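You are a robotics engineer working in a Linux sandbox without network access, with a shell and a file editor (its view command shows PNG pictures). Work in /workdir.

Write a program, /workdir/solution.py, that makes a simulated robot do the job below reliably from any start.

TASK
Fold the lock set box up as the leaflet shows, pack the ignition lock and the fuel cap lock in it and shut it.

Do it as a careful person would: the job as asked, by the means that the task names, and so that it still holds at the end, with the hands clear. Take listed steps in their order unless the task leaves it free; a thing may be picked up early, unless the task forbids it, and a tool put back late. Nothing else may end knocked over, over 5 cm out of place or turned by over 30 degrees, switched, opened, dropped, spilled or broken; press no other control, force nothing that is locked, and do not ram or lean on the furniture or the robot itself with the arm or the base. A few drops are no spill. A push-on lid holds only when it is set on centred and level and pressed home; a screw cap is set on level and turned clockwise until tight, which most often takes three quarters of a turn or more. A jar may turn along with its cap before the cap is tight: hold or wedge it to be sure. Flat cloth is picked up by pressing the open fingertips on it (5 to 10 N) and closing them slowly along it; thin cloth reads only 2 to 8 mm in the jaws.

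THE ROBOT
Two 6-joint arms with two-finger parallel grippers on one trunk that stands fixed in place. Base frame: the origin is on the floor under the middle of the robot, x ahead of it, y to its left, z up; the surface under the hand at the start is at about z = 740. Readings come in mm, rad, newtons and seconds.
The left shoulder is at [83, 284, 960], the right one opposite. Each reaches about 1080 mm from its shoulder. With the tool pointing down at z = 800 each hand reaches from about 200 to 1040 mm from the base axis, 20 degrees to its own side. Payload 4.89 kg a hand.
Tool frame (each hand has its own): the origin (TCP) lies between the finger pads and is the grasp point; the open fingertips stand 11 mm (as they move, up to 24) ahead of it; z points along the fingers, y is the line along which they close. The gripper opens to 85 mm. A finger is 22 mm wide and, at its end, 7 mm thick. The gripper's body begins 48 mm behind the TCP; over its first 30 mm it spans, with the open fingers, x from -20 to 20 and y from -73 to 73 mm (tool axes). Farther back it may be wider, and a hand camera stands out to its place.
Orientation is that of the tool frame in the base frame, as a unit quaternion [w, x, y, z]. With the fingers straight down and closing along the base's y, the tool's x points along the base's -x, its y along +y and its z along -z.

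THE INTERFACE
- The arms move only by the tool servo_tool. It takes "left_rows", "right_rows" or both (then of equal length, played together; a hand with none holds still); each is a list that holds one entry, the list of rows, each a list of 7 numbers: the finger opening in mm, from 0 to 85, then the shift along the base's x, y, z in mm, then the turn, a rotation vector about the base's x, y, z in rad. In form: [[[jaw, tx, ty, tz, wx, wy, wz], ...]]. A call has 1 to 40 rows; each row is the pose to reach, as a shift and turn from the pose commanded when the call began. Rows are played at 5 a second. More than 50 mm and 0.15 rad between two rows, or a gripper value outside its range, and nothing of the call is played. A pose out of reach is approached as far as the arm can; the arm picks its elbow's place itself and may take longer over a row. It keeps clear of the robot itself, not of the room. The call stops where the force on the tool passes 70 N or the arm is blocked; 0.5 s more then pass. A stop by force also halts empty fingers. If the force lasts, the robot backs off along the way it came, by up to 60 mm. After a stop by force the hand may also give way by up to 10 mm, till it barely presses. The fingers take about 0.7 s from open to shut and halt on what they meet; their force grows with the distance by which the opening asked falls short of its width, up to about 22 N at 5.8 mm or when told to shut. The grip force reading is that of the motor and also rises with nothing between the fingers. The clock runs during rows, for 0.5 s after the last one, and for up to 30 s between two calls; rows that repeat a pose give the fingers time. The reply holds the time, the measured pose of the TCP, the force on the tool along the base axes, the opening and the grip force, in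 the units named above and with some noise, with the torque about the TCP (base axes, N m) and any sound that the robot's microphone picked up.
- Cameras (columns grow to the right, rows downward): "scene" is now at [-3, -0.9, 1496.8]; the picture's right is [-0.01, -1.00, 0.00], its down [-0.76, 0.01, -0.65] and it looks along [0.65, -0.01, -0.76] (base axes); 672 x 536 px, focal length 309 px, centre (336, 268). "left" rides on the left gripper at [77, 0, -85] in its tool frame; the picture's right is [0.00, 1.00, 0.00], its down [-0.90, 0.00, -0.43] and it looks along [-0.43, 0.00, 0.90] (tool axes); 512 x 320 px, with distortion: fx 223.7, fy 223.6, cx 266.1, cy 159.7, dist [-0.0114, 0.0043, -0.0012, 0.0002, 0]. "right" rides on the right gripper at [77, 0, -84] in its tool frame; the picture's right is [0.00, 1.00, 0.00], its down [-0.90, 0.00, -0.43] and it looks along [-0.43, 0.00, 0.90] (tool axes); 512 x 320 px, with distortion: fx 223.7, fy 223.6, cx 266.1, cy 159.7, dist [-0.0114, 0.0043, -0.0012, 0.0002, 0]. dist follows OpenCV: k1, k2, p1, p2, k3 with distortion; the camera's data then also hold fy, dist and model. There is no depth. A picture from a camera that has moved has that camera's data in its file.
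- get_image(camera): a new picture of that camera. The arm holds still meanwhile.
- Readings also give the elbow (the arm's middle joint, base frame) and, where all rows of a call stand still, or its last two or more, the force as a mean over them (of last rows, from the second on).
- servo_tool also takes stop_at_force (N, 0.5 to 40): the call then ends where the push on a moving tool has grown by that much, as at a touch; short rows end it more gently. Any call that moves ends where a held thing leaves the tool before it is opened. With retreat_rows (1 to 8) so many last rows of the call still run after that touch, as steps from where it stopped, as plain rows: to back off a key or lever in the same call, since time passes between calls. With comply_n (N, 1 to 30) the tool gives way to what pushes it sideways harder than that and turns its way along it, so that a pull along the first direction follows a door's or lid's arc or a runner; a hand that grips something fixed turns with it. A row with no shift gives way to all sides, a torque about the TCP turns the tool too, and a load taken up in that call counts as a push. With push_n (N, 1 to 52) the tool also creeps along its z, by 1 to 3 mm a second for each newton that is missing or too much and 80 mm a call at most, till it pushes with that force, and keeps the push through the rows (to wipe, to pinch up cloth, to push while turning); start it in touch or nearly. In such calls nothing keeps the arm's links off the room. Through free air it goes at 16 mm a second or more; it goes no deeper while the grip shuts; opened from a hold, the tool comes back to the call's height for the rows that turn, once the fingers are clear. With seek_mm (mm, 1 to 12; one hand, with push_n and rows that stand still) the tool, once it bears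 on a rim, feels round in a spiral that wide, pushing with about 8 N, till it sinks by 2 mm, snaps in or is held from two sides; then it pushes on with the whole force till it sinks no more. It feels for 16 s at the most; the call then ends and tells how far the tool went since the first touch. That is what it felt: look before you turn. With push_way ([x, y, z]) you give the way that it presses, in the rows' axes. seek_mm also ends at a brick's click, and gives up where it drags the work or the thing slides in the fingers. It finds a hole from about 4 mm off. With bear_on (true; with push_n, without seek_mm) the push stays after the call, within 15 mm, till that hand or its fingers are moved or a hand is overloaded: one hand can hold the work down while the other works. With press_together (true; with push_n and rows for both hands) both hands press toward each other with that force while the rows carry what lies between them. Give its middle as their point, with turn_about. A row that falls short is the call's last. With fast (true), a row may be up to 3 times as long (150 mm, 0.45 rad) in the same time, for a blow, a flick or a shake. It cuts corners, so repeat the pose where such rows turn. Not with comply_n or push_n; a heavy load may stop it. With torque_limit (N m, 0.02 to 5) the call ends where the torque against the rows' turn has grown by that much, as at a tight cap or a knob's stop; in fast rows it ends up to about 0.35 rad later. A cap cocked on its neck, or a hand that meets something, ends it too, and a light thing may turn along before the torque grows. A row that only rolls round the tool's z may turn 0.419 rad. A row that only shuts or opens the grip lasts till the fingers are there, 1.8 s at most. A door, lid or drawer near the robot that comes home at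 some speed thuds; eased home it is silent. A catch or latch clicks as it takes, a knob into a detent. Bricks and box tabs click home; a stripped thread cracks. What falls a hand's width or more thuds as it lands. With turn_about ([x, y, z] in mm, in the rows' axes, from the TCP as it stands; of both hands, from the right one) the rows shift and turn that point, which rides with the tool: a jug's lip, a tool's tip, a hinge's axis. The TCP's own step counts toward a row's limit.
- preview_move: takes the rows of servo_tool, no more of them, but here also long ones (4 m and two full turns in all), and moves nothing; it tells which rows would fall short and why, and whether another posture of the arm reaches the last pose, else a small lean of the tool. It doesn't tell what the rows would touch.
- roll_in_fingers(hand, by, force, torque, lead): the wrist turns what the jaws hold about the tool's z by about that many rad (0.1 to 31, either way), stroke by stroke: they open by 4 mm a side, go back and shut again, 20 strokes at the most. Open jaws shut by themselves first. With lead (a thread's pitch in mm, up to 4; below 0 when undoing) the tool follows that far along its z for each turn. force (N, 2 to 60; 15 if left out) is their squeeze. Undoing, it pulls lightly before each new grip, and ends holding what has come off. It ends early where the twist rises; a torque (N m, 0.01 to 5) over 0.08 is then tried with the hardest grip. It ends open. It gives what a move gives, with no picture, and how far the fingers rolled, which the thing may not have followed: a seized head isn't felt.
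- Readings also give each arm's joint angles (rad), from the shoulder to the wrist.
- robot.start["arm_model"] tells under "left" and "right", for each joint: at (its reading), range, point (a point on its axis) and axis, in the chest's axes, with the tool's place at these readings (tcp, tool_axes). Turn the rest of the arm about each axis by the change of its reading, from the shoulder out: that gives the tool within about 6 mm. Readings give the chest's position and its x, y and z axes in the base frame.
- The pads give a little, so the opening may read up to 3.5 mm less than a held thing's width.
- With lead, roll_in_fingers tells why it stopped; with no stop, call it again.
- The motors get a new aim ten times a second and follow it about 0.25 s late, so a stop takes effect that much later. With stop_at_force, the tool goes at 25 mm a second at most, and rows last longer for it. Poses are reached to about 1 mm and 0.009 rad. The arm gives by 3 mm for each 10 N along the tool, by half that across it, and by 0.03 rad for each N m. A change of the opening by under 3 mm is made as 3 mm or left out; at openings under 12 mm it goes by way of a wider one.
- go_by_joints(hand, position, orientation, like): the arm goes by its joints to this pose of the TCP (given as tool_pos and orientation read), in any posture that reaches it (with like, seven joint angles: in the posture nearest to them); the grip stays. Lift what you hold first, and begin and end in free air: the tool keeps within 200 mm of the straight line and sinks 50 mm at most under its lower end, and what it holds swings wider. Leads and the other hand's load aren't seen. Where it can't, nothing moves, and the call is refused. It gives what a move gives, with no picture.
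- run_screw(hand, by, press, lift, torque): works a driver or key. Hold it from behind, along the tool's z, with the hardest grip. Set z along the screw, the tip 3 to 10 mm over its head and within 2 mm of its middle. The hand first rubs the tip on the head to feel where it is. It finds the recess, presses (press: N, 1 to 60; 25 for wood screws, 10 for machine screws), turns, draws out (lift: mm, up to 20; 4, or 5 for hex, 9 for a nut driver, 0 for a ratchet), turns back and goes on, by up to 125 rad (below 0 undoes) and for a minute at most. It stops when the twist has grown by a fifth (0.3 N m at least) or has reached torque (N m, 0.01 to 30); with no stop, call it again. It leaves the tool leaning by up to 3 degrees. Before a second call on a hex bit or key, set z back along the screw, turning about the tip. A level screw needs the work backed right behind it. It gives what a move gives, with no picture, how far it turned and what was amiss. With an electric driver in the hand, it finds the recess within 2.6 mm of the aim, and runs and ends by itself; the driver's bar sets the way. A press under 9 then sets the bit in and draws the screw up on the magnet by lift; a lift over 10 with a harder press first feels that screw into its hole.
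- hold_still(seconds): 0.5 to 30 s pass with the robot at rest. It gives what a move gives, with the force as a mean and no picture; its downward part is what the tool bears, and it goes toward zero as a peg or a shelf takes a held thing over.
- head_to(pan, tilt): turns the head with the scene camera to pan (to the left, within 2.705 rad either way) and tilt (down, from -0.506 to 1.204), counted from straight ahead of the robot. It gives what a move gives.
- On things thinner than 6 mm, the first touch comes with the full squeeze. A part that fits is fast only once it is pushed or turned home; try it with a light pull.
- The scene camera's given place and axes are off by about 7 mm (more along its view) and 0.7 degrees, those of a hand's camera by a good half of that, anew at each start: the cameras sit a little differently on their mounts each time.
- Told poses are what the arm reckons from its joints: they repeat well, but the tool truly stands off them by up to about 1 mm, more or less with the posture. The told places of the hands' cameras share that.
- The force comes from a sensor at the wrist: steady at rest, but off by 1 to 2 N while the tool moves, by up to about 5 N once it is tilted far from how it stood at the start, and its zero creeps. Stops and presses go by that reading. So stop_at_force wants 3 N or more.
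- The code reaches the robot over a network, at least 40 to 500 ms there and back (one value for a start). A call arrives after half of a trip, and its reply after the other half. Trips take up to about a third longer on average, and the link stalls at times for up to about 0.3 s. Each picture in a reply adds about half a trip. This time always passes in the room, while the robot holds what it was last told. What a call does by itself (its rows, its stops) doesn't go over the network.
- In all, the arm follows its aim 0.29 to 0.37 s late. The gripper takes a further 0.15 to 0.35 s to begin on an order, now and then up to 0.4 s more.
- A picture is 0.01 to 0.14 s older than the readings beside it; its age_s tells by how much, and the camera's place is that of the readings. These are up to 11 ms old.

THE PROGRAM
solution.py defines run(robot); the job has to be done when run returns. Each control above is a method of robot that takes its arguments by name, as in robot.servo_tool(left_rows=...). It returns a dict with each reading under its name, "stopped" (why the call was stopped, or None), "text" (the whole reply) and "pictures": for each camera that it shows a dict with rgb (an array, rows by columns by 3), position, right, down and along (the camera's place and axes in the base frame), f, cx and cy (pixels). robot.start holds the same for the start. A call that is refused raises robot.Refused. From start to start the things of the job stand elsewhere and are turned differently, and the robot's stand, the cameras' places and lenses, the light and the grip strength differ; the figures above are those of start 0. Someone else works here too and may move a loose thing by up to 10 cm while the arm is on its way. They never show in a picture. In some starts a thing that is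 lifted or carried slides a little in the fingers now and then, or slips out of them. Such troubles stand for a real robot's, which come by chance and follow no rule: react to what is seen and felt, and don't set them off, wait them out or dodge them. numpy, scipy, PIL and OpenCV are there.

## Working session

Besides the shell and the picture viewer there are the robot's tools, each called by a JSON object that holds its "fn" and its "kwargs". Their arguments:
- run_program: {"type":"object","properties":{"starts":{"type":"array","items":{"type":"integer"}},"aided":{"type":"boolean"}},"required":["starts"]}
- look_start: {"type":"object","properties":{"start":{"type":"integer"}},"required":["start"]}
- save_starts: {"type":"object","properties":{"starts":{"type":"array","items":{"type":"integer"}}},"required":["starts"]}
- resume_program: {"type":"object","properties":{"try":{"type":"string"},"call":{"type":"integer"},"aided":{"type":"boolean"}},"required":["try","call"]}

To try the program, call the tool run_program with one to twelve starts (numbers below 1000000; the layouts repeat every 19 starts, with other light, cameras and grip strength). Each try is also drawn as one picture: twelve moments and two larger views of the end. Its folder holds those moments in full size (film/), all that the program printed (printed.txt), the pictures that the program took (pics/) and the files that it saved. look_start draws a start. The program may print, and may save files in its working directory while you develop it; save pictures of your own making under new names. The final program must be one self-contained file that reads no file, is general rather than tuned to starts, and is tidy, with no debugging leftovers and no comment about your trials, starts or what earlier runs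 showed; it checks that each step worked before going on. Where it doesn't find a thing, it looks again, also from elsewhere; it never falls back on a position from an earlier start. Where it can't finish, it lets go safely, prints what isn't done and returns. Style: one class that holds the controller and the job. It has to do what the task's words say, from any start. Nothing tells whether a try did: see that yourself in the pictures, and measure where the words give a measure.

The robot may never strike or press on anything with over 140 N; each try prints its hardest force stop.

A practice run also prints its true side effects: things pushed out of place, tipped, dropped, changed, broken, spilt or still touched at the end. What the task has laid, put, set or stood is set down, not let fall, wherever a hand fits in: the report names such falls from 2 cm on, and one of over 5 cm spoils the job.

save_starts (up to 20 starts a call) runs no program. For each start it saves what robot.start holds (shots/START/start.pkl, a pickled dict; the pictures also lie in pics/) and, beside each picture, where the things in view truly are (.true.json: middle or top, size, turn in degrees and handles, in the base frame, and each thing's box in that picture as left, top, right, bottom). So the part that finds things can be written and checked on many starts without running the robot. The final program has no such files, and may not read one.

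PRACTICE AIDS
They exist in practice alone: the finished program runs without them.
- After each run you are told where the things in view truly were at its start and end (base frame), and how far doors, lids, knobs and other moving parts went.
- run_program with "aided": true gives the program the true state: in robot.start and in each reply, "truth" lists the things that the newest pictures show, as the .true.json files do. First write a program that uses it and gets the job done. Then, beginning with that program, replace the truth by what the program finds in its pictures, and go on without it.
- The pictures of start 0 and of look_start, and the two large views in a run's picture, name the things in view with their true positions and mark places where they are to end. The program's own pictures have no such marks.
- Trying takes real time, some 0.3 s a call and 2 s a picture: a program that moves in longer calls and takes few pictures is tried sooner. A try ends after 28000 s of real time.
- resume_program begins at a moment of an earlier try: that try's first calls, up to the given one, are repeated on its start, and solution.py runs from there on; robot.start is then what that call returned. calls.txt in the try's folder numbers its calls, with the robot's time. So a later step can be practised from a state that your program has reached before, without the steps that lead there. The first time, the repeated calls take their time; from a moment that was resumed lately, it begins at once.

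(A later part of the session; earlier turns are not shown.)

```bash
cd /workdir && ./lg "Lf|Rf|Lb|Rb|Ls|Rs|F|T|I" | sed -E 's/<shut_lid//' | tail -n +30 | cut -c1-170
```

```text
29 tuck_lid:1211<tuck2 F[0.3 -170.1 75.4]f[-1 0 0]w0 box(-0.8,-2.1,0.1) B=76 Fl=26 Lid=58 Lw=96 Rw=96
home True
30 stand_aside:258<lid_is_down F[0.5 -170. 75.1]f[0 0 1]w0 box(-0.8,-2.0,0.1) Fl=27 Lid=52 Lw=96 Rw=96
31 look_from:271<lid_is_down box(-0.9,-2.2,-0.0) B=50 Fl=27 Lid=50 Lw=96 Rw=96
32 look_from:272<lid_is_down PIC right box(-0.9,-2.2,-0.0) B=50 Fl=27 Lid=50 Lw=96 Rw=96 ign[681 -67 760] fue[756 -64 759]
   # lid_is_down False 10712 
33 stand_aside:258<look_down box(-0.9,-2.2,-0.0) B=50 Fl=27 Lid=50 Lw=96 Rw=96
34 look_from:271<look_down box(-0.8,-2.0,0.1) Fl=27 Lid=50 Lw=96 Rw=96
35 look_from:272<look_down PIC right box(-0.8,-2.0,0.1) Fl=27 Lid=50 Lw=96 Rw=96 ign[681 -67 760] fue[756 -64 759]
   # fit_box [[713.1, -67.0, 0.6], 0.99]  
36 raise_lid:1147 F[-91.5 -35.4 60.9]f[-1 -1 2]w0 box(-0.7,-1.8,-0.3) B=49 Fl=27 Lid=50 Lw=96
37 raise_lid:1148 F[-90.7 -35.3 53.3]f[-4 0 25]w0 box(-0.7,-1.8,-0.3) B=49 Fl=27 Lid=50 Lw=96
38 raise_lid:1170 L[-0.7 278.8 39.5]f[-2 0 -1]w0 F[-90.2 -35.4 53.3]f[-3 1 25]w0 box(-0.7,-1.8,-0.3) B=49 Fl=27 Lid=50 Lw=96
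39 raise_lid:1171 L[-0.4 226.7 19.5]f[-2 0 -2]w0 F[-90.2 -35.6 53.6]f[-2 1 25]w0 box(-0.7,-1.9,-0.4) B=49 Fl=27 Lid=50 Lw=96
40 raise_lid:1172 F[-90. -35.7 53.6]f[-1 0 24]w0 box(-0.5,-1.9,-0.4) B=52 Fl=27 Lid=52 Lw=96 Rw=96
41 raise_lid:1173 F[-89.6 -37.4 53.4]f[-1 -4 23]w0 box(5.6,-17.8,-8.8) B=66 Fl=27 Lid=60 Lw=96 Rw=95
42 raise_lid:1175 F[-29.7 -260.2 91.1]f[-1 0 2]w0 box(-0.3,-33.6,-9.1) B=68 Fl=27 Lid=59 Lw=96 Rw=95
43 tuck_lid:1195<tuck2 L[0.3 3. 116.6]f[0 0 -1]w0 F[-30. -260.2 90.6]f[-1 0 2]w0 box(-0.7,-34.6,-9.1) B=70 Fl=27 Lid=58 Lw=96 Rw=95
44 tuck_lid:1196<tuck2 L[2. -14.7 99. ]f[1 6 16]w0 F[-30.5 -260.1 90.9]f[0 0 2]w0 box(0.3,-57.2,-6.5) B=72 Fl=27 Lid=58 Lw=96 Rw=94
45 tuck_lid:1197<tuck2 L[0.5 -16.1 90.6]f[0 3 3]w0 box(0.3,-57.3,-6.5) B=77 Fl=6 Lid=59 Lw=96 Rw=96
46 tuck_lid:1198<tuck2 L[0.6 -15.6 93.5]f[-2 6 9]w0 F[-0.5 -63.4 69.1]f[1 -5 0]w0 box(0.3,-57.0,-6.4) B=79 Fl=130 Lid=52 Lw=96 Rw=96
47 tuck_lid:1201<tuck2 L[0.6 -15.8 93.5]f[-2 6 9]w0 F[-0.6 -63.3 69.1]f[1 -5 1]w0 box(0.3,-57.0,-6.4) B=79 Fl=130 Lid=52 Lw=96 Rw=96
48 tuck_lid:1203<tuck2 L[0.4 -18.3 89.3]f[-2 4 9]w0 F[-0.4 -62.7 62.9]f[-1 -3 1]w0 box(0.5,-57.3,-6.1) B=77 Fl=139 Lid=60 Lw=96 Rw=96
49 tuck_lid:1203<tuck2 L[0.4 -20.3 87.6]f[-3 4 14]w0 F[-0.4 -65.5 59.9]f[0 -2 -1]w0 box(0.5,-57.3,-6.1) B=78 Fl=138 Lid=60 Lw=96 Rw=95
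50 tuck_lid:1203<tuck2 L[1.3 -21.2 84.8]f[-1 3 18]w0 F[0. -66.3 59.5]f[-1 -2 -2]w0 box(0.5,-57.3,-6.1) B=80 Fl=143 Lid=61 Lw=95 Rw=95
51 tuck_lid:1203<tuck2 L[1. -22.8 82.3]f[-2 4 22]w0 F[-0.4 -69. 59.4]f[0 -4 -4]w0 box(0.6,-57.3,-6.1) B=81 Fl=146 Lid=62 Lw=94 Rw=94
52 tuck_lid:1201<tuck2 L[0.2 -16.7 88.7]f[-1 1 -1]w0 F[0.1 -68.4 59.7]f[0 -1 1]w0 box(0.7,-57.3,-6.1) B=78 Fl=129 Lid=59 Lw=94 Rw=94
53 tuck_lid:1203<tuck2 L[-0.1 -18.5 87.6]f[-2 3 5]w0 F[0.1 -59.4 62.3]f[0 -3 -2]w0 box(1.0,-57.3,-6.1) B=78 Fl=146 Lid=60 Lw=94 Rw=94
54 tuck_lid:1203<tuck2 L[-0.2 -19.8 86.5]f[-3 3 11]w0 F[-0.1 -61.7 60.5]f[0 -4 0]w0 box(1.0,-57.6,-6.0) B=79 Fl=145 Lid=61 Lw=93 Rw=93
55 tuck_lid:1203<tuck2 L[0.2 -21.2 84.3]f[-4 5 17]w0 F[-0.8 -62.4 59.2]f[1 -3 -3]w0 box(1.0,-57.6,-6.0) B=80 Fl=150 Lid=61 Lw=93 Rw=93
56 tuck_lid:1203<tuck2 L[0.6 -22.9 83.1]f[-6 6 24]w0 F[-0.9 -65.3 57.3]f[0 -6 -5]w0 box(1.2,-57.5,-6.2) B=81 Fl=149 Lid=62 Lw=92 Rw=92
57 tuck_lid:1201<tuck2 L[-0.1 -16.5 88.9]f[-1 2 -1]w0 F[0.1 -64.2 59.7]f[0 -1 1]w0 box(1.5,-57.3,-6.1) B=78 Fl=135 Lid=59 Lw=92 Rw=92
58 tuck_lid:1203<tuck2 L[0.2 -17.7 87.8]f[-2 4 5]w0 F[-0.1 -55.6 61.9]f[1 -3 -2]w0 box(1.5,-57.7,-6.1) B=78 Fl=152 Lid=60 Lw=92 Rw=92
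59 tuck_lid:1203<tuck2 L[-0.2 -19.6 86.5]f[-3 4 12]w0 F[-0.1 -57.6 60. ]f[0 -3 -1]w0 box(1.5,-57.7,-6.1) B=79 Fl=152 Lid=60 Lw=92 Rw=92
60 tuck_lid:1203<tuck2 L[-0.2 -20.5 85.8]f[-5 6 19]w0 F[-0.5 -58.8 58.8]f[1 -6 -4]w0 box(1.8,-57.7,-6.1) B=79 Fl=152 Lid=61 Lw=91 Rw=92
61 tuck_lid:1203<tuck2 L[0.2 -22.2 84.9]f[-7 7 26]w0 F[-0.8 -61.3 57.2]f[0 -6 -6]w0 box(2.0,-57.7,-6.1) B=80 Fl=151 Lid=61 Lw=91 Rw=92
62 tuck_lid:1206<tuck2 L[-0.1 -23.1 70. ]f[0 1 0]w0 F[-0.2 -130.3 65.3]f[0 0 1]w0 box(2.3,-58.0,-5.6) B=84 Fl=91 Lid=70 Lw=90 Rw=91
63 tuck_lid:1207<tuck2 L[0.1 -24.9 63.6]f[-2 2 2]w0 F[-0.1 -130. 65.1]f[0 0 1]w0 box(2.3,-58.0,-5.6) B=86 Fl=90 Lid=77 Lw=90 Rw=91 STOP stopped in row 7 (left hand): the 
64 tuck_lid:1208<tuck2 L[0.1 -25.3 63.6]f[-1 2 2]w0 F[-0.1 -130. 65.1]f[0 0 1]w0 box(2.6,-58.0,-6.0) B=86 Fl=90 Lid=76 Lw=90 Rw=91
65 tuck_lid:1210<tuck2 L[0.1 -25.7 82.5]f[0 0 -1]w0 F[-0.1 -130.1 65. ]f[0 0 1]w0 box(2.6,-58.0,-6.0) B=82 Fl=90 Lid=63 Lw=90 Rw=91
66 tuck_lid:1211<tuck2 F[-0.1 -130. 65. ]f[0 0 1]w0 box(2.5,-57.8,-6.0) B=52 Fl=90 Lid=52 Lw=90 Rw=91
home False
67 stand_aside:258<lid_is_down F[-0.2 -129.8 65. ]f[0 -1 1]w0 box(2.3,-57.8,-5.9) Fl=90 Lid=52 Rw=91
68 look_from:271<lid_is_down box(3.3,-57.4,-6.5) B=42 Fl=73 Lid=37 Lw=90 Rw=91
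69 look_from:272<lid_is_down PIC right box(3.3,-57.4,-6.5) B=42 Fl=73 Lid=37 Lw=90 Rw=91 ign[686 -118 760] fue[760 -124 759]
   # lid_is_down False 18640 
70 stand_aside:258<look_down box(3.3,-57.4,-6.5) B=42 Fl=73 Lid=37 Lw=90 Rw=91
71 look_from:271<look_down box(10.5,-54.0,-10.9) B=43 Fl=73 Lid=40 Lw=90 Rw=91
72 look_from:272<look_down PIC right box(10.5,-54.0,-10.9) B=43 Fl=73 Lid=40 Lw=90 Rw=91 ign[694 -112 760] fue[768 -124 759]
   # fit_box [[732.0, -66.7, -5.9], 0.21]  
73 raise_lid:1147 F[-91.2 -34.8 60.1]f[-1 -1 2]w0 box(10.6,-54.2,-10.9) B=43 Fl=73 Lid=40 Lw=90
74 raise_lid:1148 F[-90.5 -35. 50.8]f[-2 0 18]w0 box(10.6,-54.2,-10.9) B=43 Fl=73 Lid=40 Lw=90
75 raise_lid:1170 L[-0.5 279.3 39.5]f[-2 0 -1]w0 F[-91.4 -35.2 44.1]f[-1 0 6]w0 box(12.1,-54.2,-10.9) B=43 Fl=73 Lid=40 Lw=90
76 raise_lid:1171 L[-0.6 225.9 18.6]f[-2 0 -2]w0 F[-91.3 -35.1 44.1]f[-1 1 5]w0 box(12.1,-54.2,-10.9) B=43 Fl=73 Lid=40 Lw=90
77 raise_lid:1172 F[-91.3 -35.1 44. ]f[0 0 5]w0 box(12.1,-54.2,-10.9) B=43 Fl=73 Lid=42 Lw=90 Rw=91
78 raise_lid:1173 F[-91.3 -35.2 44. ]f[0 0 5]w0 box(12.1,-54.2,-10.9) B=60 Fl=73 Lid=61 Lw=90 Rw=91
79 raise_lid:1175 F[-29.7 -259.1 89.8]f[0 -1 2]w0 box(12.1,-54.3,-11.0) B=61 Fl=73 Lid=60 Lw=90 Rw=91
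80 tuck_lid:1195<tuck2 L[0.1 1.4 117.8]f[0 0 -1]w0 F[-29.7 -259.2 89.8]f[0 -1 1]w0 box(12.1,-54.3,-11.0) B=62 Fl=73 Lid=60 Lw=90 Rw=91
81 tuck_lid:1196<tuck2 L[-0.1 -18.3 89.8]f[0 2 1]w0 F[-29.8 -259.1 90. ]f[0 -1 2]w0 box(17.6,-83.2,-1.9) B=63 Fl=73 Lid=61 Lw=90 Rw=90
82 tuck_lid:1197<tuck2 L[0.2 -17.1 92.2]f[-2 6 5]w0 box(17.0,-91.3,-2.1) B=60 Fl=98 Lid=56 Lw=90 Rw=90
83 tuck_lid:1198<tuck2 L[-0.2 -18. 90. ]f[-2 3 1]w0 F[-0.3 -61.2 70.6]f[-1 -2 0]w0 box(17.0,-91.8,-2.3) B=58 Fl=132 Lid=61 Lw=90 Rw=90
84 tuck_lid:1201<tuck2 L[-0.2 -18.2 90. ]f[-1 2 1]w0 F[-0.2 -61.4 70.5]f[1 -2 0]w0 box(17.0,-91.8,-2.3) B=58 Fl=132 Lid=61 Lw=90 Rw=90
85 tuck_lid:1203<tuck2 L[-0.2 -19.5 87.6]f[-2 4 5]w0 F[-0.1 -62.2 62.4]f[0 -2 1]w0 box(17.0,-92.1,-2.4) B=57 Fl=133 Lid=64 Lw=90 Rw=90
86 tuck_lid:1203<tuck2 L[0.6 -20.2 86.7]f[-2 8 12]w0 F[-0.4 -63.5 59.8]f[0 -1 0]w0 box(17.0,-92.1,-2.4) B=57 Fl=130 Lid=64 Lw=90 Rw=90
87 tuck_lid:1203<tuck2 L[0.7 -20.6 85.5]f[-3 10 18]w0 F[-0.7 -65.1 60.1]f[0 -3 -1]w0 box(17.5,-92.5,-2.0) B=58 Fl=130 Lid=64 Lw=90 Rw=90
88 tuck_lid:1203<tuck2 L[1. -22.8 76.6]f[0 6 10]w0 F[-0.1 -67. 59.7]f[0 -2 -1]w0 box(18.9,-99.9,-0.6) B=58 Fl=138 Lid=64 Lw=90 Rw=90
89 tuck_lid:1201<tuck2 L[-0.6 -18.7 88.7]f[0 0 -2]w0 F[-0.1 -66.8 59.6]f[-1 0 1]w0 box(18.7,-100.2,-0.6) B=58 Fl=90 Lid=55 Lw=90 Rw=90
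90 tuck_lid:1203<tuck2 L[-0.2 -19.3 87.1]f[-2 6 4]w0 F[0.4 -58.6 62.7]f[1 -4 1]w0 box(19.3,-108.3,-0.1) B=52 Fl=93 Lid=56 Lw=90 Rw=90
91 tuck_lid:1203<tuck2 L[0.2 -20.3 82.9]f[-1 6 5]w0 F[0.4 -60. 59.4]f[1 -3 1]w0 box(20.0,-114.1,-0.4) B=45 Fl=92 Lid=63 Lw=90 Rw=90
92 tuck_lid:1203<tuck2 L[-0.1 -22.3 77.4]f[-1 5 4]w0 F[0.4 -60.2 59.3]f[0 -3 1]w0 box(19.9,-123.4,-0.1) B=36 Fl=90 Lid=69 Lw=90 Rw=90
93 tuck_lid:1203<tuck2 L[-0. -22.5 72.8]f[-1 6 5]w0 F[0.3 -62.9 59.2]f[1 -3 1]w0 box(19.9,-125.2,-0.1) B=31 Fl=82 Lid=75 Lw=90 Rw=90
94 tuck_lid:1206<tuck2 L[-0.3 -25.7 70.4]f[-1 1 -1]w0 F[-0.3 -128.9 64.2]f[0 0 0]w0 box(19.6,-125.2,0.1) B=48 Fl=82 Lid=56 Lw=90 Rw=90
95 tuck_lid:1207<tuck2 L[-0.6 -27. 47.6]f[-1 1 0]w0 F[-0.2 -128.6 64. ]f[0 0 0]w0 box(19.6,-125.2,0.1) B=55 Fl=82 Lid=58 Lw=90
96 tuck_lid:1208<tuck2 L[-0.8 -27.1 47.4]f[-1 1 0]w0 F[-0.2 -128.6 64. ]f[0 0 1]w0 box(19.6,-125.2,0.1) B=56 Fl=82 Lid=58 Lw=90
97 tuck_lid:1210<tuck2 L[-0.9 -27.6 67.3]f[-1 0 -2]w0 F[-0.2 -128.6 63.9]f[0 0 0]w0 box(19.6,-125.2,0.1) B=52 Fl=82 Lid=52 Lw=90
98 tuck_lid:1211<tuck2 F[-0.2 -128.6 63.9]f[0 0 0]w0 box(19.7,-125.2,0.1) B=52 Fl=82 Lid=52 Lw=90
home True
99 stand_aside:258<lid_is_down F[-0.1 -128.4 64.8]f[0 0 0]w0 box(19.7,-125.2,0.1) B=52 Fl=82 Lid=52 Lw=90
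100 look_from:271<lid_is_down box(20.1,-125.1,-0.4) B=38 Fl=81 Lid=39 Lw=78 Rw=90
101 look_from:272<lid_is_down PIC right box(20.1,-125.1,-0.4) B=38 Fl=81 Lid=39 Lw=78 Rw=90 ign[702 -186 760] fue[778 -186 759]
   # lid_is_down False 11024 
102 stand_aside:258<look_down box(20.1,-125.1,-0.4) B=38 Fl=81 Lid=39 Lw=78 Rw=90
103 look_from:271<look_down box(20.1,-125.0,-0.3) B=38 Fl=81 Lid=39 Lw=78 Rw=90
104 look_from:272<look_down PIC right box(20.1,-125.0,-0.3) B=38 Fl=81 Lid=39 Lw=78 Rw=90 ign[702 -186 760] fue[778 -186 759]
   # fit_box [[712.4, -77.1, 14.6], 0.11]  
105 raise_lid:1147 F[-91.8 -35.2 59.5]f[0 -1 2]w0 box(20.1,-125.1,-0.4) B=38 Fl=81 Lid=39 Lw=78 Rw=90
106 raise_lid:1148 F[-91.4 -35.3 43.9]f[-1 -1 2]w0 box(20.1,-125.1,-0.4) B=38 Fl=81 Lid=39 Lw=78 Rw=90
107 raise_lid:1170 L[-0.4 280.2 40. ]f[-2 0 -1]w0 F[-91.5 -35.2 43.7]f[0 -1 2]w0 box(20.1,-125.1,-0.4) B=38 Fl=81 Lid=39 Lw=78 Rw=90
108 raise_lid:1171 L[0.2 228.1 19.8]f[-2 -1 -2]w0 F[-91.5 -34.8 43.7]f[0 0 1]w0 box(20.1,-125.1,-0.4) B=38 Fl=81 Lid=39 Lw=78 Rw=90
109 raise_lid:1172 F[-91.5 -34.9 43.7]f[0 -1 1]w0 box(20.1,-125.1,-0.4) B=38 Fl=81 Lid=39 Lw=78 Rw=90
110 raise_lid:1173 F[-91.5 -34.9 43.7]f[0 0 1]w0 box(20.1,-125.1,-0.4) B=42 Fl=81 Lid=43 Lw=78 Rw=90
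111 raise_lid:1175 F[-29.9 -260.2 90. ]f[-1 0 1]w0 box(20.2,-125.2,-0.2) B=42 Fl=81 Lid=43 Lw=78 Rw=90
112 tuck_lid:1195<tuck2 L[0.7 3.5 118.1]f[-1 0 -1]w0 F[-29.9 -260.3 89.7]f[0 0 1]w0 box(20.2,-125.2,-0.2) B=42 Fl=81 Lid=43 Lw=78 Rw=90
113 tuck_lid:1196<tuck2 L[0.1 -16.3 89.9]f[-1 0 -1]w0 F[-30. -260.4 89.8]f[0 -1 1]w0 box(20.1,-125.1,-0.4) B=44 Fl=81 Lid=53 Lw=78 Rw=90
114 tuck_lid:1197<tuck2 L[0.1 -16.2 89.9]f[-1 1 -1]w0 box(20.1,-125.1,-0.4) B=45 Fl=81 Lid=52 Lw=78 Rw=90
115 tuck_lid:1198<tuck2 L[0.1 -16.5 89.9]f[-1 1 -1]w0 F[0.2 -61.8 70. ]f[-1 -1 1]w0 box(20.1,-125.0,-0.3) B=45 Fl=81 Lid=52 Lw=78 Rw=90
116 tuck_lid:1201<tuck2 L[0.1 -16.5 89.9]f[-1 0 -1]w0 F[0.2 -62. 70. ]f[-1 -1 1]w0 box(20.1,-125.0,-0.3) B=45 Fl=81 Lid=52 Lw=78 Rw=90
117 tuck_lid:1203<tuck2 L[-0.1 -18.5 84.9]f[-1 1 -1]w0 F[0.3 -62.7 62.3]f[0 0 1]w0 box(20.1,-125.0,-0.3) B=46 Fl=81 Lid=52 Lw=78 Rw=90
118 tuck_lid:1203<tuck2 L[-0.3 -19.9 80.4]f[0 0 -1]w0 F[0.2 -65.2 59. ]f[0 1 0]w0 box(20.1,-125.0,-0.3) B=47 Fl=81 Lid=52 Lw=78 Rw=90
119 tuck_lid:1203<tuck2 L[0. -21.9 75.7]f[-1 0 -1]w0 F[0.3 -66. 59.3]f[0 0 0]w0 box(20.1,-125.1,-0.4) B=48 Fl=81 Lid=52 Lw=78 Rw=90
120 tuck_lid:1203<tuck2 L[-0. -22.7 70.6]f[-1 0 -1]w0 F[0.2 -67.1 59.4]f[-1 0 0]w0 box(20.1,-125.1,-0.4) B=49 Fl=81 Lid=52 Lw=78 Rw=90
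121 tuck_lid:1206<tuck2 L[-0. -22.7 70.7]f[-1 0 -1]w0 F[-0.5 -129. 64.8]f[0 0 0]w0 box(20.1,-125.1,-0.4) B=49 Fl=81 Lid=52 Lw=78 Rw=90
122 tuck_lid:1207<tuck2 L[0.2 -25.3 48.2]f[0 1 0]w0 F[-0.4 -129.1 64.6]f[0 0 1]w0 box(20.1,-125.1,-0.4) B=55 Fl=81 Lid=55 Lw=78
123 tuck_lid:1208<tuck2 L[0.2 -25.3 48.1]f[-1 1 0]w0 F[-0.5 -129.1 64.6]f[0 0 1]w0 box(20.1,-125.1,-0.4) B=55 Fl=81 Lid=55 Lw=78
124 tuck_lid:1210<tuck2 L[0.2 -25.4 67.9]f[0 0 -2]w0 F[-0.4 -129.1 64.6]f[0 0 1]w0 box(20.1,-125.1,-0.4) B=52 Fl=81 Lid=52 Lw=78
125 tuck_lid:1211<tuck2 F[-0.4 -129.1 64.6]f[0 0 1]w0 box(20.1,-125.0,-0.3) B=52 Fl=81 Lid=52 Lw=78
home True
126 stand_aside:258<lid_is_down F[-0.3 -129. 64.6]f[0 0 0]w0 box(20.1,-125.0,-0.3) B=52 Fl=81 Lid=52 Lw=78
127 look_from:271<lid_is_down box(19.9,-124.6,-0.2) B=38 Fl=81 Lid=39 Lw=78 Rw=90
128 look_from:272<lid_is_down PIC right box(19.9,-124.6,-0.2) B=38 Fl=81 Lid=39 Lw=78 Rw=90 ign[702 -186 760] fue[778 -185 759]
   # lid_is_down False 10980 
129 stand_aside:258<look_down box(19.9,-124.6,-0.2) B=38 Fl=81 Lid=39 Lw=78 Rw=90
130 look_from:271<look_down box(19.9,-124.6,-0.3) B=38 Fl=81 Lid=39 Lw=78 Rw=90
131 look_from:272<look_down PIC right box(19.9,-124.6,-0.3) B=38 Fl=81 Lid=39 Lw=78 Rw=90 ign[702 -186 760] fue[778 -185 759]
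   # fit_box [[722.4, -71.9, -13.3], 0.19]  
Traceback (most recent call last):
  File "solution.py", line 1360, in run
    try: s.shut_lid()
         ~~~~~~~~~~^^
  File "solution.py", line 1236, in shut_lid
    raise RuntimeError("the lid does not stay down")
RuntimeError: the lid does not stay down

132 stand_aside:258<withdraw box(19.5,-124.2,-0.6) 
133 PIC scene box(19.5,-124.2,-0.6) ign[702 -186 760] fue[778 -185 759]
```

```bash
cd /workdir; ls; wc -l src/*; cat mk; cat rx; cat dev/exp.py
```

```text
__pycache__
dev
lg
mk
pics
runs
rx
shots
sl
solution.py
src
start0
v
  113 src/1_head.py
  170 src/2_motion.py
  164 src/3_model.py
  184 src/4_see.py
  125 src/5_place.py
  209 src/6_fold.py
  174 src/7_locks.py
  134 src/8_shut.py
 1273 total
#!/bin/bash
cd /workdir; if [ "$1" = final ]; then cat src/[0-9]*.py > solution.py; else cat src/[0-9]*.py dev/devlog.py $1 > solution.py; fi; python3 -m py_compile solution.py && wc -l solution.py
#!/bin/bash
# rx RUN CALL : build a resume experiment
cd /workdir; python3 dev/st.py $1 $2 > dev/state.py; ./mk "dev/state.py dev/res.py dev/exp.py"
def run(robot):
    s=resumed(robot)
    at=s.at; st={'n':0}
    tuck=s.tuck_lid
    def tuck2():
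        st['n']+=1
        if st['n']==1: s.at=lambda p,m,*a,**k: at((p[0],p[1]-40,p[2]+10) if k.get('edge')==(-11,0,0) else p,m,*a,**k)
        r=tuck(); s.at=at; log('home',r); return r
    s.tuck_lid=tuck2
    try: s.shut_lid()
    except Exception: log(traceback.format_exc())
    s.withdraw(); s.picture('scene')
```

```bash
cd /workdir; cat src/1_head.py src/2_*.py
```

```text
"""Folds the lock set box, packs the ignition lock and the fuel cap lock in it and shuts it.

Lengths are in mm, forces in N and angles in degrees. Most poses are given in the box's frame:
the origin lies on the table under the middle of the floor panel, a runs across the box, away
from the robot, b runs toward the lid and z up. The frame is mirrored when the lid lies to the
robot's right, so that one set of moves serves both ways round.
"""
import itertools
import re

import cv2
import numpy as np
from scipy import ndimage
from scipy.optimize import least_squares
from scipy.spatial.transform import Rotation

HANDS = ("left", "right")
X, Y, Z = np.eye(3)
FINGERS_DOWN = np.diag([-1.0, 1.0, -1.0])
CAMERA_ON_TOOL = np.array([77.0, 0.0, -85.0])
MOUNT_SPREAD = {"scene": [5, 5, 8, 0.6, 0.6, 0.6], **{hand: [3, 3, 4, 0.35, 0.35, 0.35] for hand in HANDS}}
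WRIST = 242.0
UPRIGHT_REACH = 900.0
HEAD_POSES = [(0, 0.85), (0.3, 0.75), (-0.3, 0.95)]
TABLE_Z = 740.0
CARD = 3.0

# The map of the table: cells of MAP_CELL mm, rows along the base's x and columns along its y.
MAP_CELL = 3.0
MAP = np.stack(np.meshgrid(np.arange(270, 1170, MAP_CELL), np.arange(-780, 780, MAP_CELL), indexing="ij"), -1)

# For each lock: the width at which it is gripped, the radius of a circle round it, its places
# in the tray and the hand's azimuth when it is set down there.
LOCKS = {
    "ignition lock": {"width": 30, "radius": 55, "places": [(-30, 3), (30, 3)], "azimuth": 230},
    "fuel cap lock": {"width": 56, "radius": 28, "azimuth": 180,
                      "places": [(47, 2), (-52, 2), (56, -18), (56, 20), (-56, -18), (-56, 20)]},
}

# The part of the table that the box and the fingers need while the box is folded.
WORK_AREA = [(-30, -225), (30, -225), (100, -180), (172, -130), (172, 130), (160, 235), (80, 295), (25, 335),
             (-25, 335), (-80, 295), (-160, 235), (-172, 130), (-172, -130), (-100, -180)]

# Pairs of opposite edges by which two fingertips can slide the flat blank: a point and its outward normal.
BLANK_GRIPS = [(((0, -170), (0, -1)), ((0, 284.5), (0, 1)))] + [
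    (((-140, b), (-1, 0)), ((140, b), (1, 0))) for b in (40, 0, -40)]

# The flat blank: for each panel its parent, a point on its crease, the way in which it leaves
# the crease and its outline. Panels ending in + or - come as a mirrored pair.
MIDDLE_PANELS = {
    "floor": (None, (0, 0), (0, 1), [(91.5, -69), (91.5, 69)]),
    "front": ("floor", (0, -69), (0, -1), [(93, -117), (93, -69)]),
    "rim": ("front", (0, -117), (0, -1), [(89, -124), (89, -117)]),
    "inner": ("rim", (0, -124), (0, -1),
              [(33, -170), (36, -173.3), (66, -173.3), (69, -170), (86.3, -170), (89, -124)]),
    "back": ("floor", (0, 69), (0, 1), [(93, 69), (93, 117)]),
    "lid": ("back", (0, 117), (0, 1), [(87, 117), (87, 245)]),
    "flap": ("lid", (0, 245), (0, 1), [(82.5, 245), (71, 284.5)]),
}
PAIRED_PANELS = {
    "side": ("floor", (91.5, 0), (1, 0), [(91.5, -65.6), (140, -65.6), (140, 65.6), (91.5, 65.6)]),
    "front ear": ("side", (0, -65.6), (0, -1),
                  [(94.5, -65.6), (94.5, -125.7), (128.5, -125.7), (138, -105), (138, -65.6)]),
    "back ear": ("side", (0, 65.6), (0, 1), [(94.5, 65.6), (138, 65.6), (138, 101.5), (128.5, 122), (94.5, 122)]),
    "wing": ("lid", (87, 0), (1, 0),
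             [(87, 124), (98, 126.5), (110, 137.5), (119, 151), (127.2, 168), (127.2, 223.5), (87, 239)]),
}

# The stretch of each paired panel's cut edge that shows the card's flutes: its a, and its b from and to.
FLUTED_EDGES = {"side": (140, -60, 60), "front ear": (138, -105, -67), "back ear": (138, 67, 102), "wing": (127.2, 168, 223)}
FLUTE_PITCH = 7.7

# The outer top edge of the tray once its walls are locked.
TRAY_TOP = [(-93.8, -71, 47), (93.8, -71, 47), (93.8, 64, 47), (-93.8, 64, 47)]


def sin(deg):
    return np.sin(np.radians(deg))


def cos(deg):
    return np.cos(np.radians(deg))


def wrap(deg, period=360):
    return (deg + period / 2) % period - period / 2


def turn(axis, deg):
    return Rotation.from_rotvec(np.asarray(axis, float) * np.radians(deg)).as_matrix()


def rotvec(matrix):
    return Rotation.from_matrix(matrix).as_rotvec()


def tool(camera=180, lean=0, toward=0):
    """Fingers down, the camera on the side of azimuth `camera`, the hand leaning `toward` an azimuth."""
    return turn([-sin(toward), cos(toward), 0], lean) @ turn(Z, camera - 180) @ FINGERS_DOWN


def signs(names):
    """On which sides of the box the paired panels among these lie."""
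    return [1 if name.endswith("+") else -1 for name in names if name[-1] in "+-"]


def finger_length(opening):
    """How far the fingertips stand ahead of the TCP."""
    return np.sqrt(57.5 ** 2 - (opening / 2 - 5.5) ** 2) - 33.2


class LockSetPacker:
    """The controller of both arms and the job. A step that cannot be done raises RuntimeError."""

    def __init__(self, robot):
        self.robot = robot
        self.reply = robot.start
        self.sounds = ""
        self.rise = {hand: 0.0 for hand in HANDS}
        self.aim = {hand: self.measured(hand) for hand in HANDS}
        self.shoulders = {hand: self.shoulder(hand) for hand in HANDS}
        self.mounts = {camera: np.zeros(6) for camera in ("scene",) + HANDS}
        self.calibrated = False
        self.mirror, self.front_hand, self.lid_hand = 1, "right", "left"
        self.box = np.array([700.0, 0.0, 0.0])
        self.angles = {}
        self.table_edge = self.clearance = self.floor_room = None
        self.loose = []
        self.build_model()

    # ------------------------------------------------------------------ readings

    def call(self, name, **arguments):
        reply = getattr(self.robot, name)(**arguments)
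        if "left_tool_pos" in reply:
            self.reply = reply
        self.sounds += " ".join(re.findall(r"heard: (.*)", reply["text"]))
        return reply

    def picture(self, camera):
        pic = dict(self.call("get_image", camera=camera)["pictures"][camera], name=camera)
        pic["position"] = pic["position"] - Z * self.rise.get(camera, 0.0)
        return pic

    def shoulder(self, hand):
        """Where the arm's first, upright axis stands."""
        start = self.robot.start
        point = np.array(start["arm_model"][hand]["point"][0])
        return (start["chest position"] + point @ np.array(start["chest axes"]))[:2]

    def measured(self, hand):
        w, x, y, z = self.reply[hand + "_orientation"]
        return (np.array(self.reply[hand + "_tool_pos"]) - Z * self.rise[hand],
                Rotation.from_quat([x, y, z, w]).as_matrix(), float(np.clip(self.opening(hand), 0, 85)))

    def opening(self, hand):
        return self.reply[hand + "_gripper_width"]

    def force(self, hand):
        """The force on the tool in the box's frame."""
        force = self.reply.get(hand + "_mean force", self.reply[hand + "_contact_force"])
        return np.array(force) @ self.box_axes(self.box)[0]

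    def tip(self, hand, edge=(0, 0, 0)):
        """Where the fingertips are in the box's frame; `edge` is a point beside their middle."""
        position, matrix, opening = self.measured(hand)
        axes, origin = self.box_axes(self.box)
        return (position + matrix @ [edge[0], edge[1] * self.mirror, edge[2] + finger_length(opening)] - origin) @ axes

    # ------------------------------------------------------------------ moving

    def at(self, point, matrix, jaw=0, edge=(0, 0, 0), box=None):
        """The pose (TCP, axes, opening) that puts the fingertips at a point of the box's frame."""
        axes, origin = self.box_axes(self.box if box is None else box)
        matrix = axes @ matrix @ np.diag([1, self.mirror, 1])
        offset = [edge[0], edge[1] * self.mirror, edge[2] + finger_length(jaw)]
        return origin + axes @ np.asarray(point, float) - matrix @ offset, matrix, jaw

    def reach_lean(self, hand, point, height=0):
        """The turn that leans a hand toward its shoulder as far as it takes to reach this high over a point."""
        way = self.shoulders[hand] - point[:2]
        far = np.linalg.norm(way)
        beyond = far - UPRIGHT_REACH + height ** 2 / 1600
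        return turn([-way[1] / far, way[0] / far, 0], np.clip(beyond / 4.5, 0, 28))

    def move(self, paths, step=40, holding=False, **limits):
        """Takes each hand in `paths` through its poses, in rows of `step` mm at most.

        Returns False if the move ended early at a touch that was asked for, or because what the
        hand was `holding` left it."""
        rows = {hand: [self.aim[hand]] for hand in paths}
        for goals in zip(*paths.values()):
            legs = [(rows[hand], *rows[hand][-1][:2], *goal) for hand, goal in zip(paths, goals)]
            count = int(max(max(np.linalg.norm(p1 - p0) / step, np.linalg.norm(rotvec(r1 @ r0.T)) / 0.13)
                            for _, p0, r0, p1, r1, _ in legs)) + 1
            for row, p0, r0, p1, r1, jaw in legs:
                spin = np.degrees(rotvec(r1 @ r0.T))
                row += [(p0 + (p1 - p0) * t, turn(spin, t) @ r0, jaw) for t in np.arange(1, count + 1) / count]
        done, total, restarts = 1, len(next(iter(rows.values()))), 0
        both = {hand: rows.get(hand, [self.aim[hand]] * total) for hand in HANDS}
        while done < total:
            batch = {hand: [[float(jaw), *(p - self.aim[hand][0]).tolist(), *rotvec(r @ self.aim[hand][1].T).tolist()]
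                            for p, r, jaw in rows[hand][done:done + 40]] for hand in rows}
            count = min(next((i for i, row in enumerate(part) if np.linalg.norm(row[4:]) > 2.6), len(part))
                        for part in batch.values())
            reply = self.call("servo_tool", **{hand + "_rows": [batch[hand][:count]] for hand in rows}, **limits)
            stopped = reply["stopped"]
            if not stopped:
                done += count
                for hand in rows:
                    self.aim[hand] = rows[hand][done - 1]
                    if hand + " hand out of reach" in reply["text"]:
                        self.settle_aim(hand)
                continue
            # After a stop both hands count from where they stand, so a hand that was pressing has to press anew.
            rows = both
            self.aim = {hand: self.measured(hand)[:2] + rows[hand][done][2:] for hand in HANDS}
            if "stop_at_force" in limits or (holding and "left the tool" in stopped):
                return False
            restarts += 1
            if "left the tool" not in stopped or restarts > 8:
                raise RuntimeError("a move was stopped: " + stopped)
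            row = re.search(r"row (\d+)", stopped)
            done += max(int(row.group(1)) - 1, 0) if row else 0
        return True

    def settle_aim(self, hand):
        """Counts from where a free hand stands if it has not come to the pose it was sent to."""
        if np.linalg.norm(self.measured(hand)[0] - self.aim[hand][0]) > 2:
            self.aim[hand] = self.measured(hand)[:2] + self.aim[hand][2:]

    def go(self, hand, *poses, **options):
        return self.move({hand: poses}, **options)

    def shift(self, hand, by=(0, 0, 0), jaw=None, **options):
        position, matrix, opening = self.aim[hand]
        position = position + self.box_axes(self.box)[0] @ np.asarray(by, float)
        return self.go(hand, (position, matrix, opening if jaw is None else jaw), **options)

    def wait(self, seconds):
        self.call("hold_still", seconds=seconds)

    def lifted(self, hand, height):
        """The hand's pose, raised if need be until the fingertips are this high over the table."""
        position, matrix, jaw = self.aim[hand]
        return position + Z * max(height - self.tip(hand)[2], 0), matrix, jaw

    def release(self, hand, by=11):
        """Opens the fingers by so much and draws them up."""
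        self.shift(hand, jaw=min(self.opening(hand) + by, 85))
        self.go(hand, self.lifted(hand, 110))
        self.settle_aim(hand)

    def aside(self, hand):
        return np.array([480.0, np.sign(self.shoulders[hand][1]) * 500, TABLE_Z + 360]), FINGERS_DOWN, 85

    def stand_aside(self, *hands):
        self.move({hand: [self.lifted(hand, 150), self.aside(hand)] for hand in hands or HANDS}, step=48)

    def view_pose(self, hand, point, height, camera=180, lean=0):
        """The pose from which the hand's camera, `height` over the table, has this point in clear view."""
        matrix = tool(camera, lean, camera + 180)
        for _ in range(2):
            sight = matrix @ [-sin(12), 0, cos(12)]
            position = np.array([*point[:2], TABLE_Z]) + sight * height / sight[2] - matrix @ CAMERA_ON_TOOL
            pose, matrix = (position, matrix, 85), self.reach_lean(hand, position - WRIST * matrix[:, 2], height - 60) @ matrix
        return pose

    def look_from(self, poses):
        """Brings the hands to these poses, lets them settle and takes a picture with each."""
        self.move({hand: [self.lifted(hand, 100), pose, pose, pose] for hand, pose in poses.items()})
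        pics = [self.picture(hand) for hand in poses]
        for hand in HANDS:
            self.settle_aim(hand)
        return pics

    def look_down(self, hand, point, height):
        """One hand's picture of a point on the table, with the other hand out of the way."""
        self.stand_aside(*[other for other in HANDS if other != hand])
        return self.look_from({hand: self.view_pose(hand, point, height, lean=8)})[0]

    def hand_for(self, point):
        return min(HANDS, key=lambda hand: np.linalg.norm(point - self.shoulders[hand]))
```

```bash
cd /workdir; cat src/8_shut.py
```

```text
    # ------------------------------------------------------------------ shutting the lid

    def raise_lid(self):
        """Lifts the lid by its flap, gets a finger under it and pushes it up and over the tray."""
        hand, holder, holding = self.lid_hand, self.front_hand, tool(180, 50, -90)
        flap = self.angles["flap"]
        self.go(holder, self.at((-91.5, -35, 110), holding), self.at((-91.5, -35, 60), holding))
        self.go(holder, self.at((-91.5, -35, 44), holding), step=3)

        def on_flap(a, jaw, out=22):
            b, z = 176 + out * cos(flap), out * sin(flap)
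            point = (0, 69 + b * cos(a) - z * sin(a), 1.5 + b * sin(a) + z * cos(a))
            return self.at(point, tool(180, flap - 90 + a, -90))[:2] + (jaw,)

        if not self.angles.get("back"):
            self.go(hand, on_flap(0, 28, 100), on_flap(0, 28))
            self.go(hand, on_flap(0, 0))
            self.go(hand, *[on_flap(a, 0) for a in range(4, 61, 4)])
            self.wait(3)
            self.go(hand, *[on_flap(a, 0) for a in range(56, 27, -4)])
            self.go(hand, on_flap(28, 36))
            self.go(hand, on_flap(28, 36, 70))

        def under(a):
            radius = 176 + a / 45
            return self.at((0, 69 + radius * cos(a), 1.5 + radius * sin(a)), tool(-90, np.clip(75 - a, 0, 52), 90),
                           edge=(11, 0, -25))

        low = tool(-90, 50, 90)
        self.go(hand, self.at((0, 310, 170), tool()), self.at((0, 310, 100), low), self.at((0, 280, 40), low))
        self.go(hand, under(14))
        self.go(hand, *[under(a) for a in range(18, 91, 3)])
        self.go(hand, *[self.at(self.lid_point(a, 104 + (a - 90) / 9), tool(-90), edge=(11, 0, 0))
                        for a in range(93, 136, 3)])
        self.go(holder, self.at((-91.5, -40, 60), holding), self.at((-91.5, -120, 90), holding),
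                self.at((-30, -260, 90), holding))

    @staticmethod
    def lid_point(angle, radius):
        """A point on the lid's outer face when the back wall stands and the lid has turned by `angle` in all."""
        return 0, 69 + radius * cos(angle) + 1.5 * sin(angle), 49.5 + radius * sin(angle) - 1.5 * cos(angle)

    def tuck_lid(self):
        """Lowers the lid while the other hand guides the flap in behind the front wall, and presses it home.

        True if the lid went all the way down."""
        hand, guide = self.lid_hand, self.front_hand

        def on_lid(a):
            return self.at(self.lid_point(a, 95), tool(180, 20, 90))

        def on_flap(b, z):
            return self.at((0, b, z), tool(-90, 30, -90), edge=(-11, 0, 0))

        self.go(hand, on_lid(135))
        self.go(hand, *[on_lid(a) for a in range(138, 157, 3)])
        self.go(guide, on_flap(-150, 140), on_flap(-85, 135))
        self.go(guide, *[on_flap(-48 + 26 * cos(a), 101.5 + 26 * sin(a)) for a in range(150, 261, 10)], step=6)
        before = self.force(hand)
        for push in (0, 4, 8):
            self.go(hand, on_lid(156), step=3)
            for a, b, z in ((159, -53, 68), (162, -55, 65), (165, -56, 65), (168, -58, 65)):
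                self.move({hand: [on_lid(a)], guide: [on_flap(b + push, z)]}, step=3)
            if (self.force(hand) - before)[2] < 7:
                break
        self.go(guide, on_flap(-90, 70), on_flap(-120, 70))
        self.go(hand, *[on_lid(a) for a in range(170, 183, 2)], stop_at_force=20)
        self.wait(5)
        home = self.tip(hand)[2] < 55
        self.shift(hand, (0, 0, 20), step=4)
        self.shift(hand, (0, 0, 80))
        return home

    def lid_is_down(self):
        """Looks across the box from low down, where a lid that has come up stands out against the table."""
        self.stand_aside(self.lid_hand)
        view = self.view_pose(self.front_hand, self.box[:2] + [30, 0], 200, lean=-35)
        pic = self.look_from({self.front_hand: view})[0]
        self.angles.update({"back": 90, "lid": 90, "flap": 90})
        grid = np.stack(np.meshgrid(np.arange(-90, 135, 2), np.arange(-130, 130, 2), indexing="ij"), -1) + self.box[:2]
        top, box, _ = self.top_view(pic, grid, 50)
        self.dbg = np.sum(self.is_card(top) & ~ndimage.binary_dilation(box, iterations=5)) * 4
        return self.dbg < 250

    def shut_lid(self):
        for _ in range(4):
            self.raise_lid()
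            home = self.tuck_lid()
            if self.lid_is_down() and home:
                return
            self.angles.update({"back": 50, "lid": 50, "flap": 35})
            pic = self.look_down(self.front_hand, self.in_base((0, -70), self.box), 310)
            pose, agreement = self.fit_box([pic], self.box, ["tray"])
            if agreement > 0.4:
                self.box = pose
        raise RuntimeError("the lid does not stay down")

    # ------------------------------------------------------------------ the job

    def withdraw(self):
        """Sets down or lets go of what the hands hold, and takes them clear."""
        for hand in HANDS:
            if self.holds(hand):
                self.lower(hand)
            if 2 < self.opening(hand) < 70:
                self.release(hand)
        self.stand_aside()

    def run(self):
        steps = [("laying the blank out", self.lay_out_blank),
                 ("folding the sides up", self.fold_sides),
                 ("folding the ears in", self.fold_ears),
                 ("locking the front wall", self.fold_front),
                 ("folding the lid's wings and flap up", self.fold_lid_flaps),
                 ("packing the locks", self.pack_locks),
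                 ("shutting the lid", self.shut_lid)]
        troubles = (RuntimeError, self.robot.Refused)
        for k, (_, step) in enumerate(steps):
            try:
                step()
            except troubles as trouble:
                print(f"Stopped because {trouble}. Not done: " + ", ".join(name for name, _ in steps[k:]) + ".")
                break
        else:
            print("The box is folded, both locks are in it and its lid is shut.")
        try:
            self.withdraw()
        except troubles as trouble:
            print(f"The hands could not be taken clear because {trouble}.")


def run(robot):
    LockSetPacker(robot).run()
```

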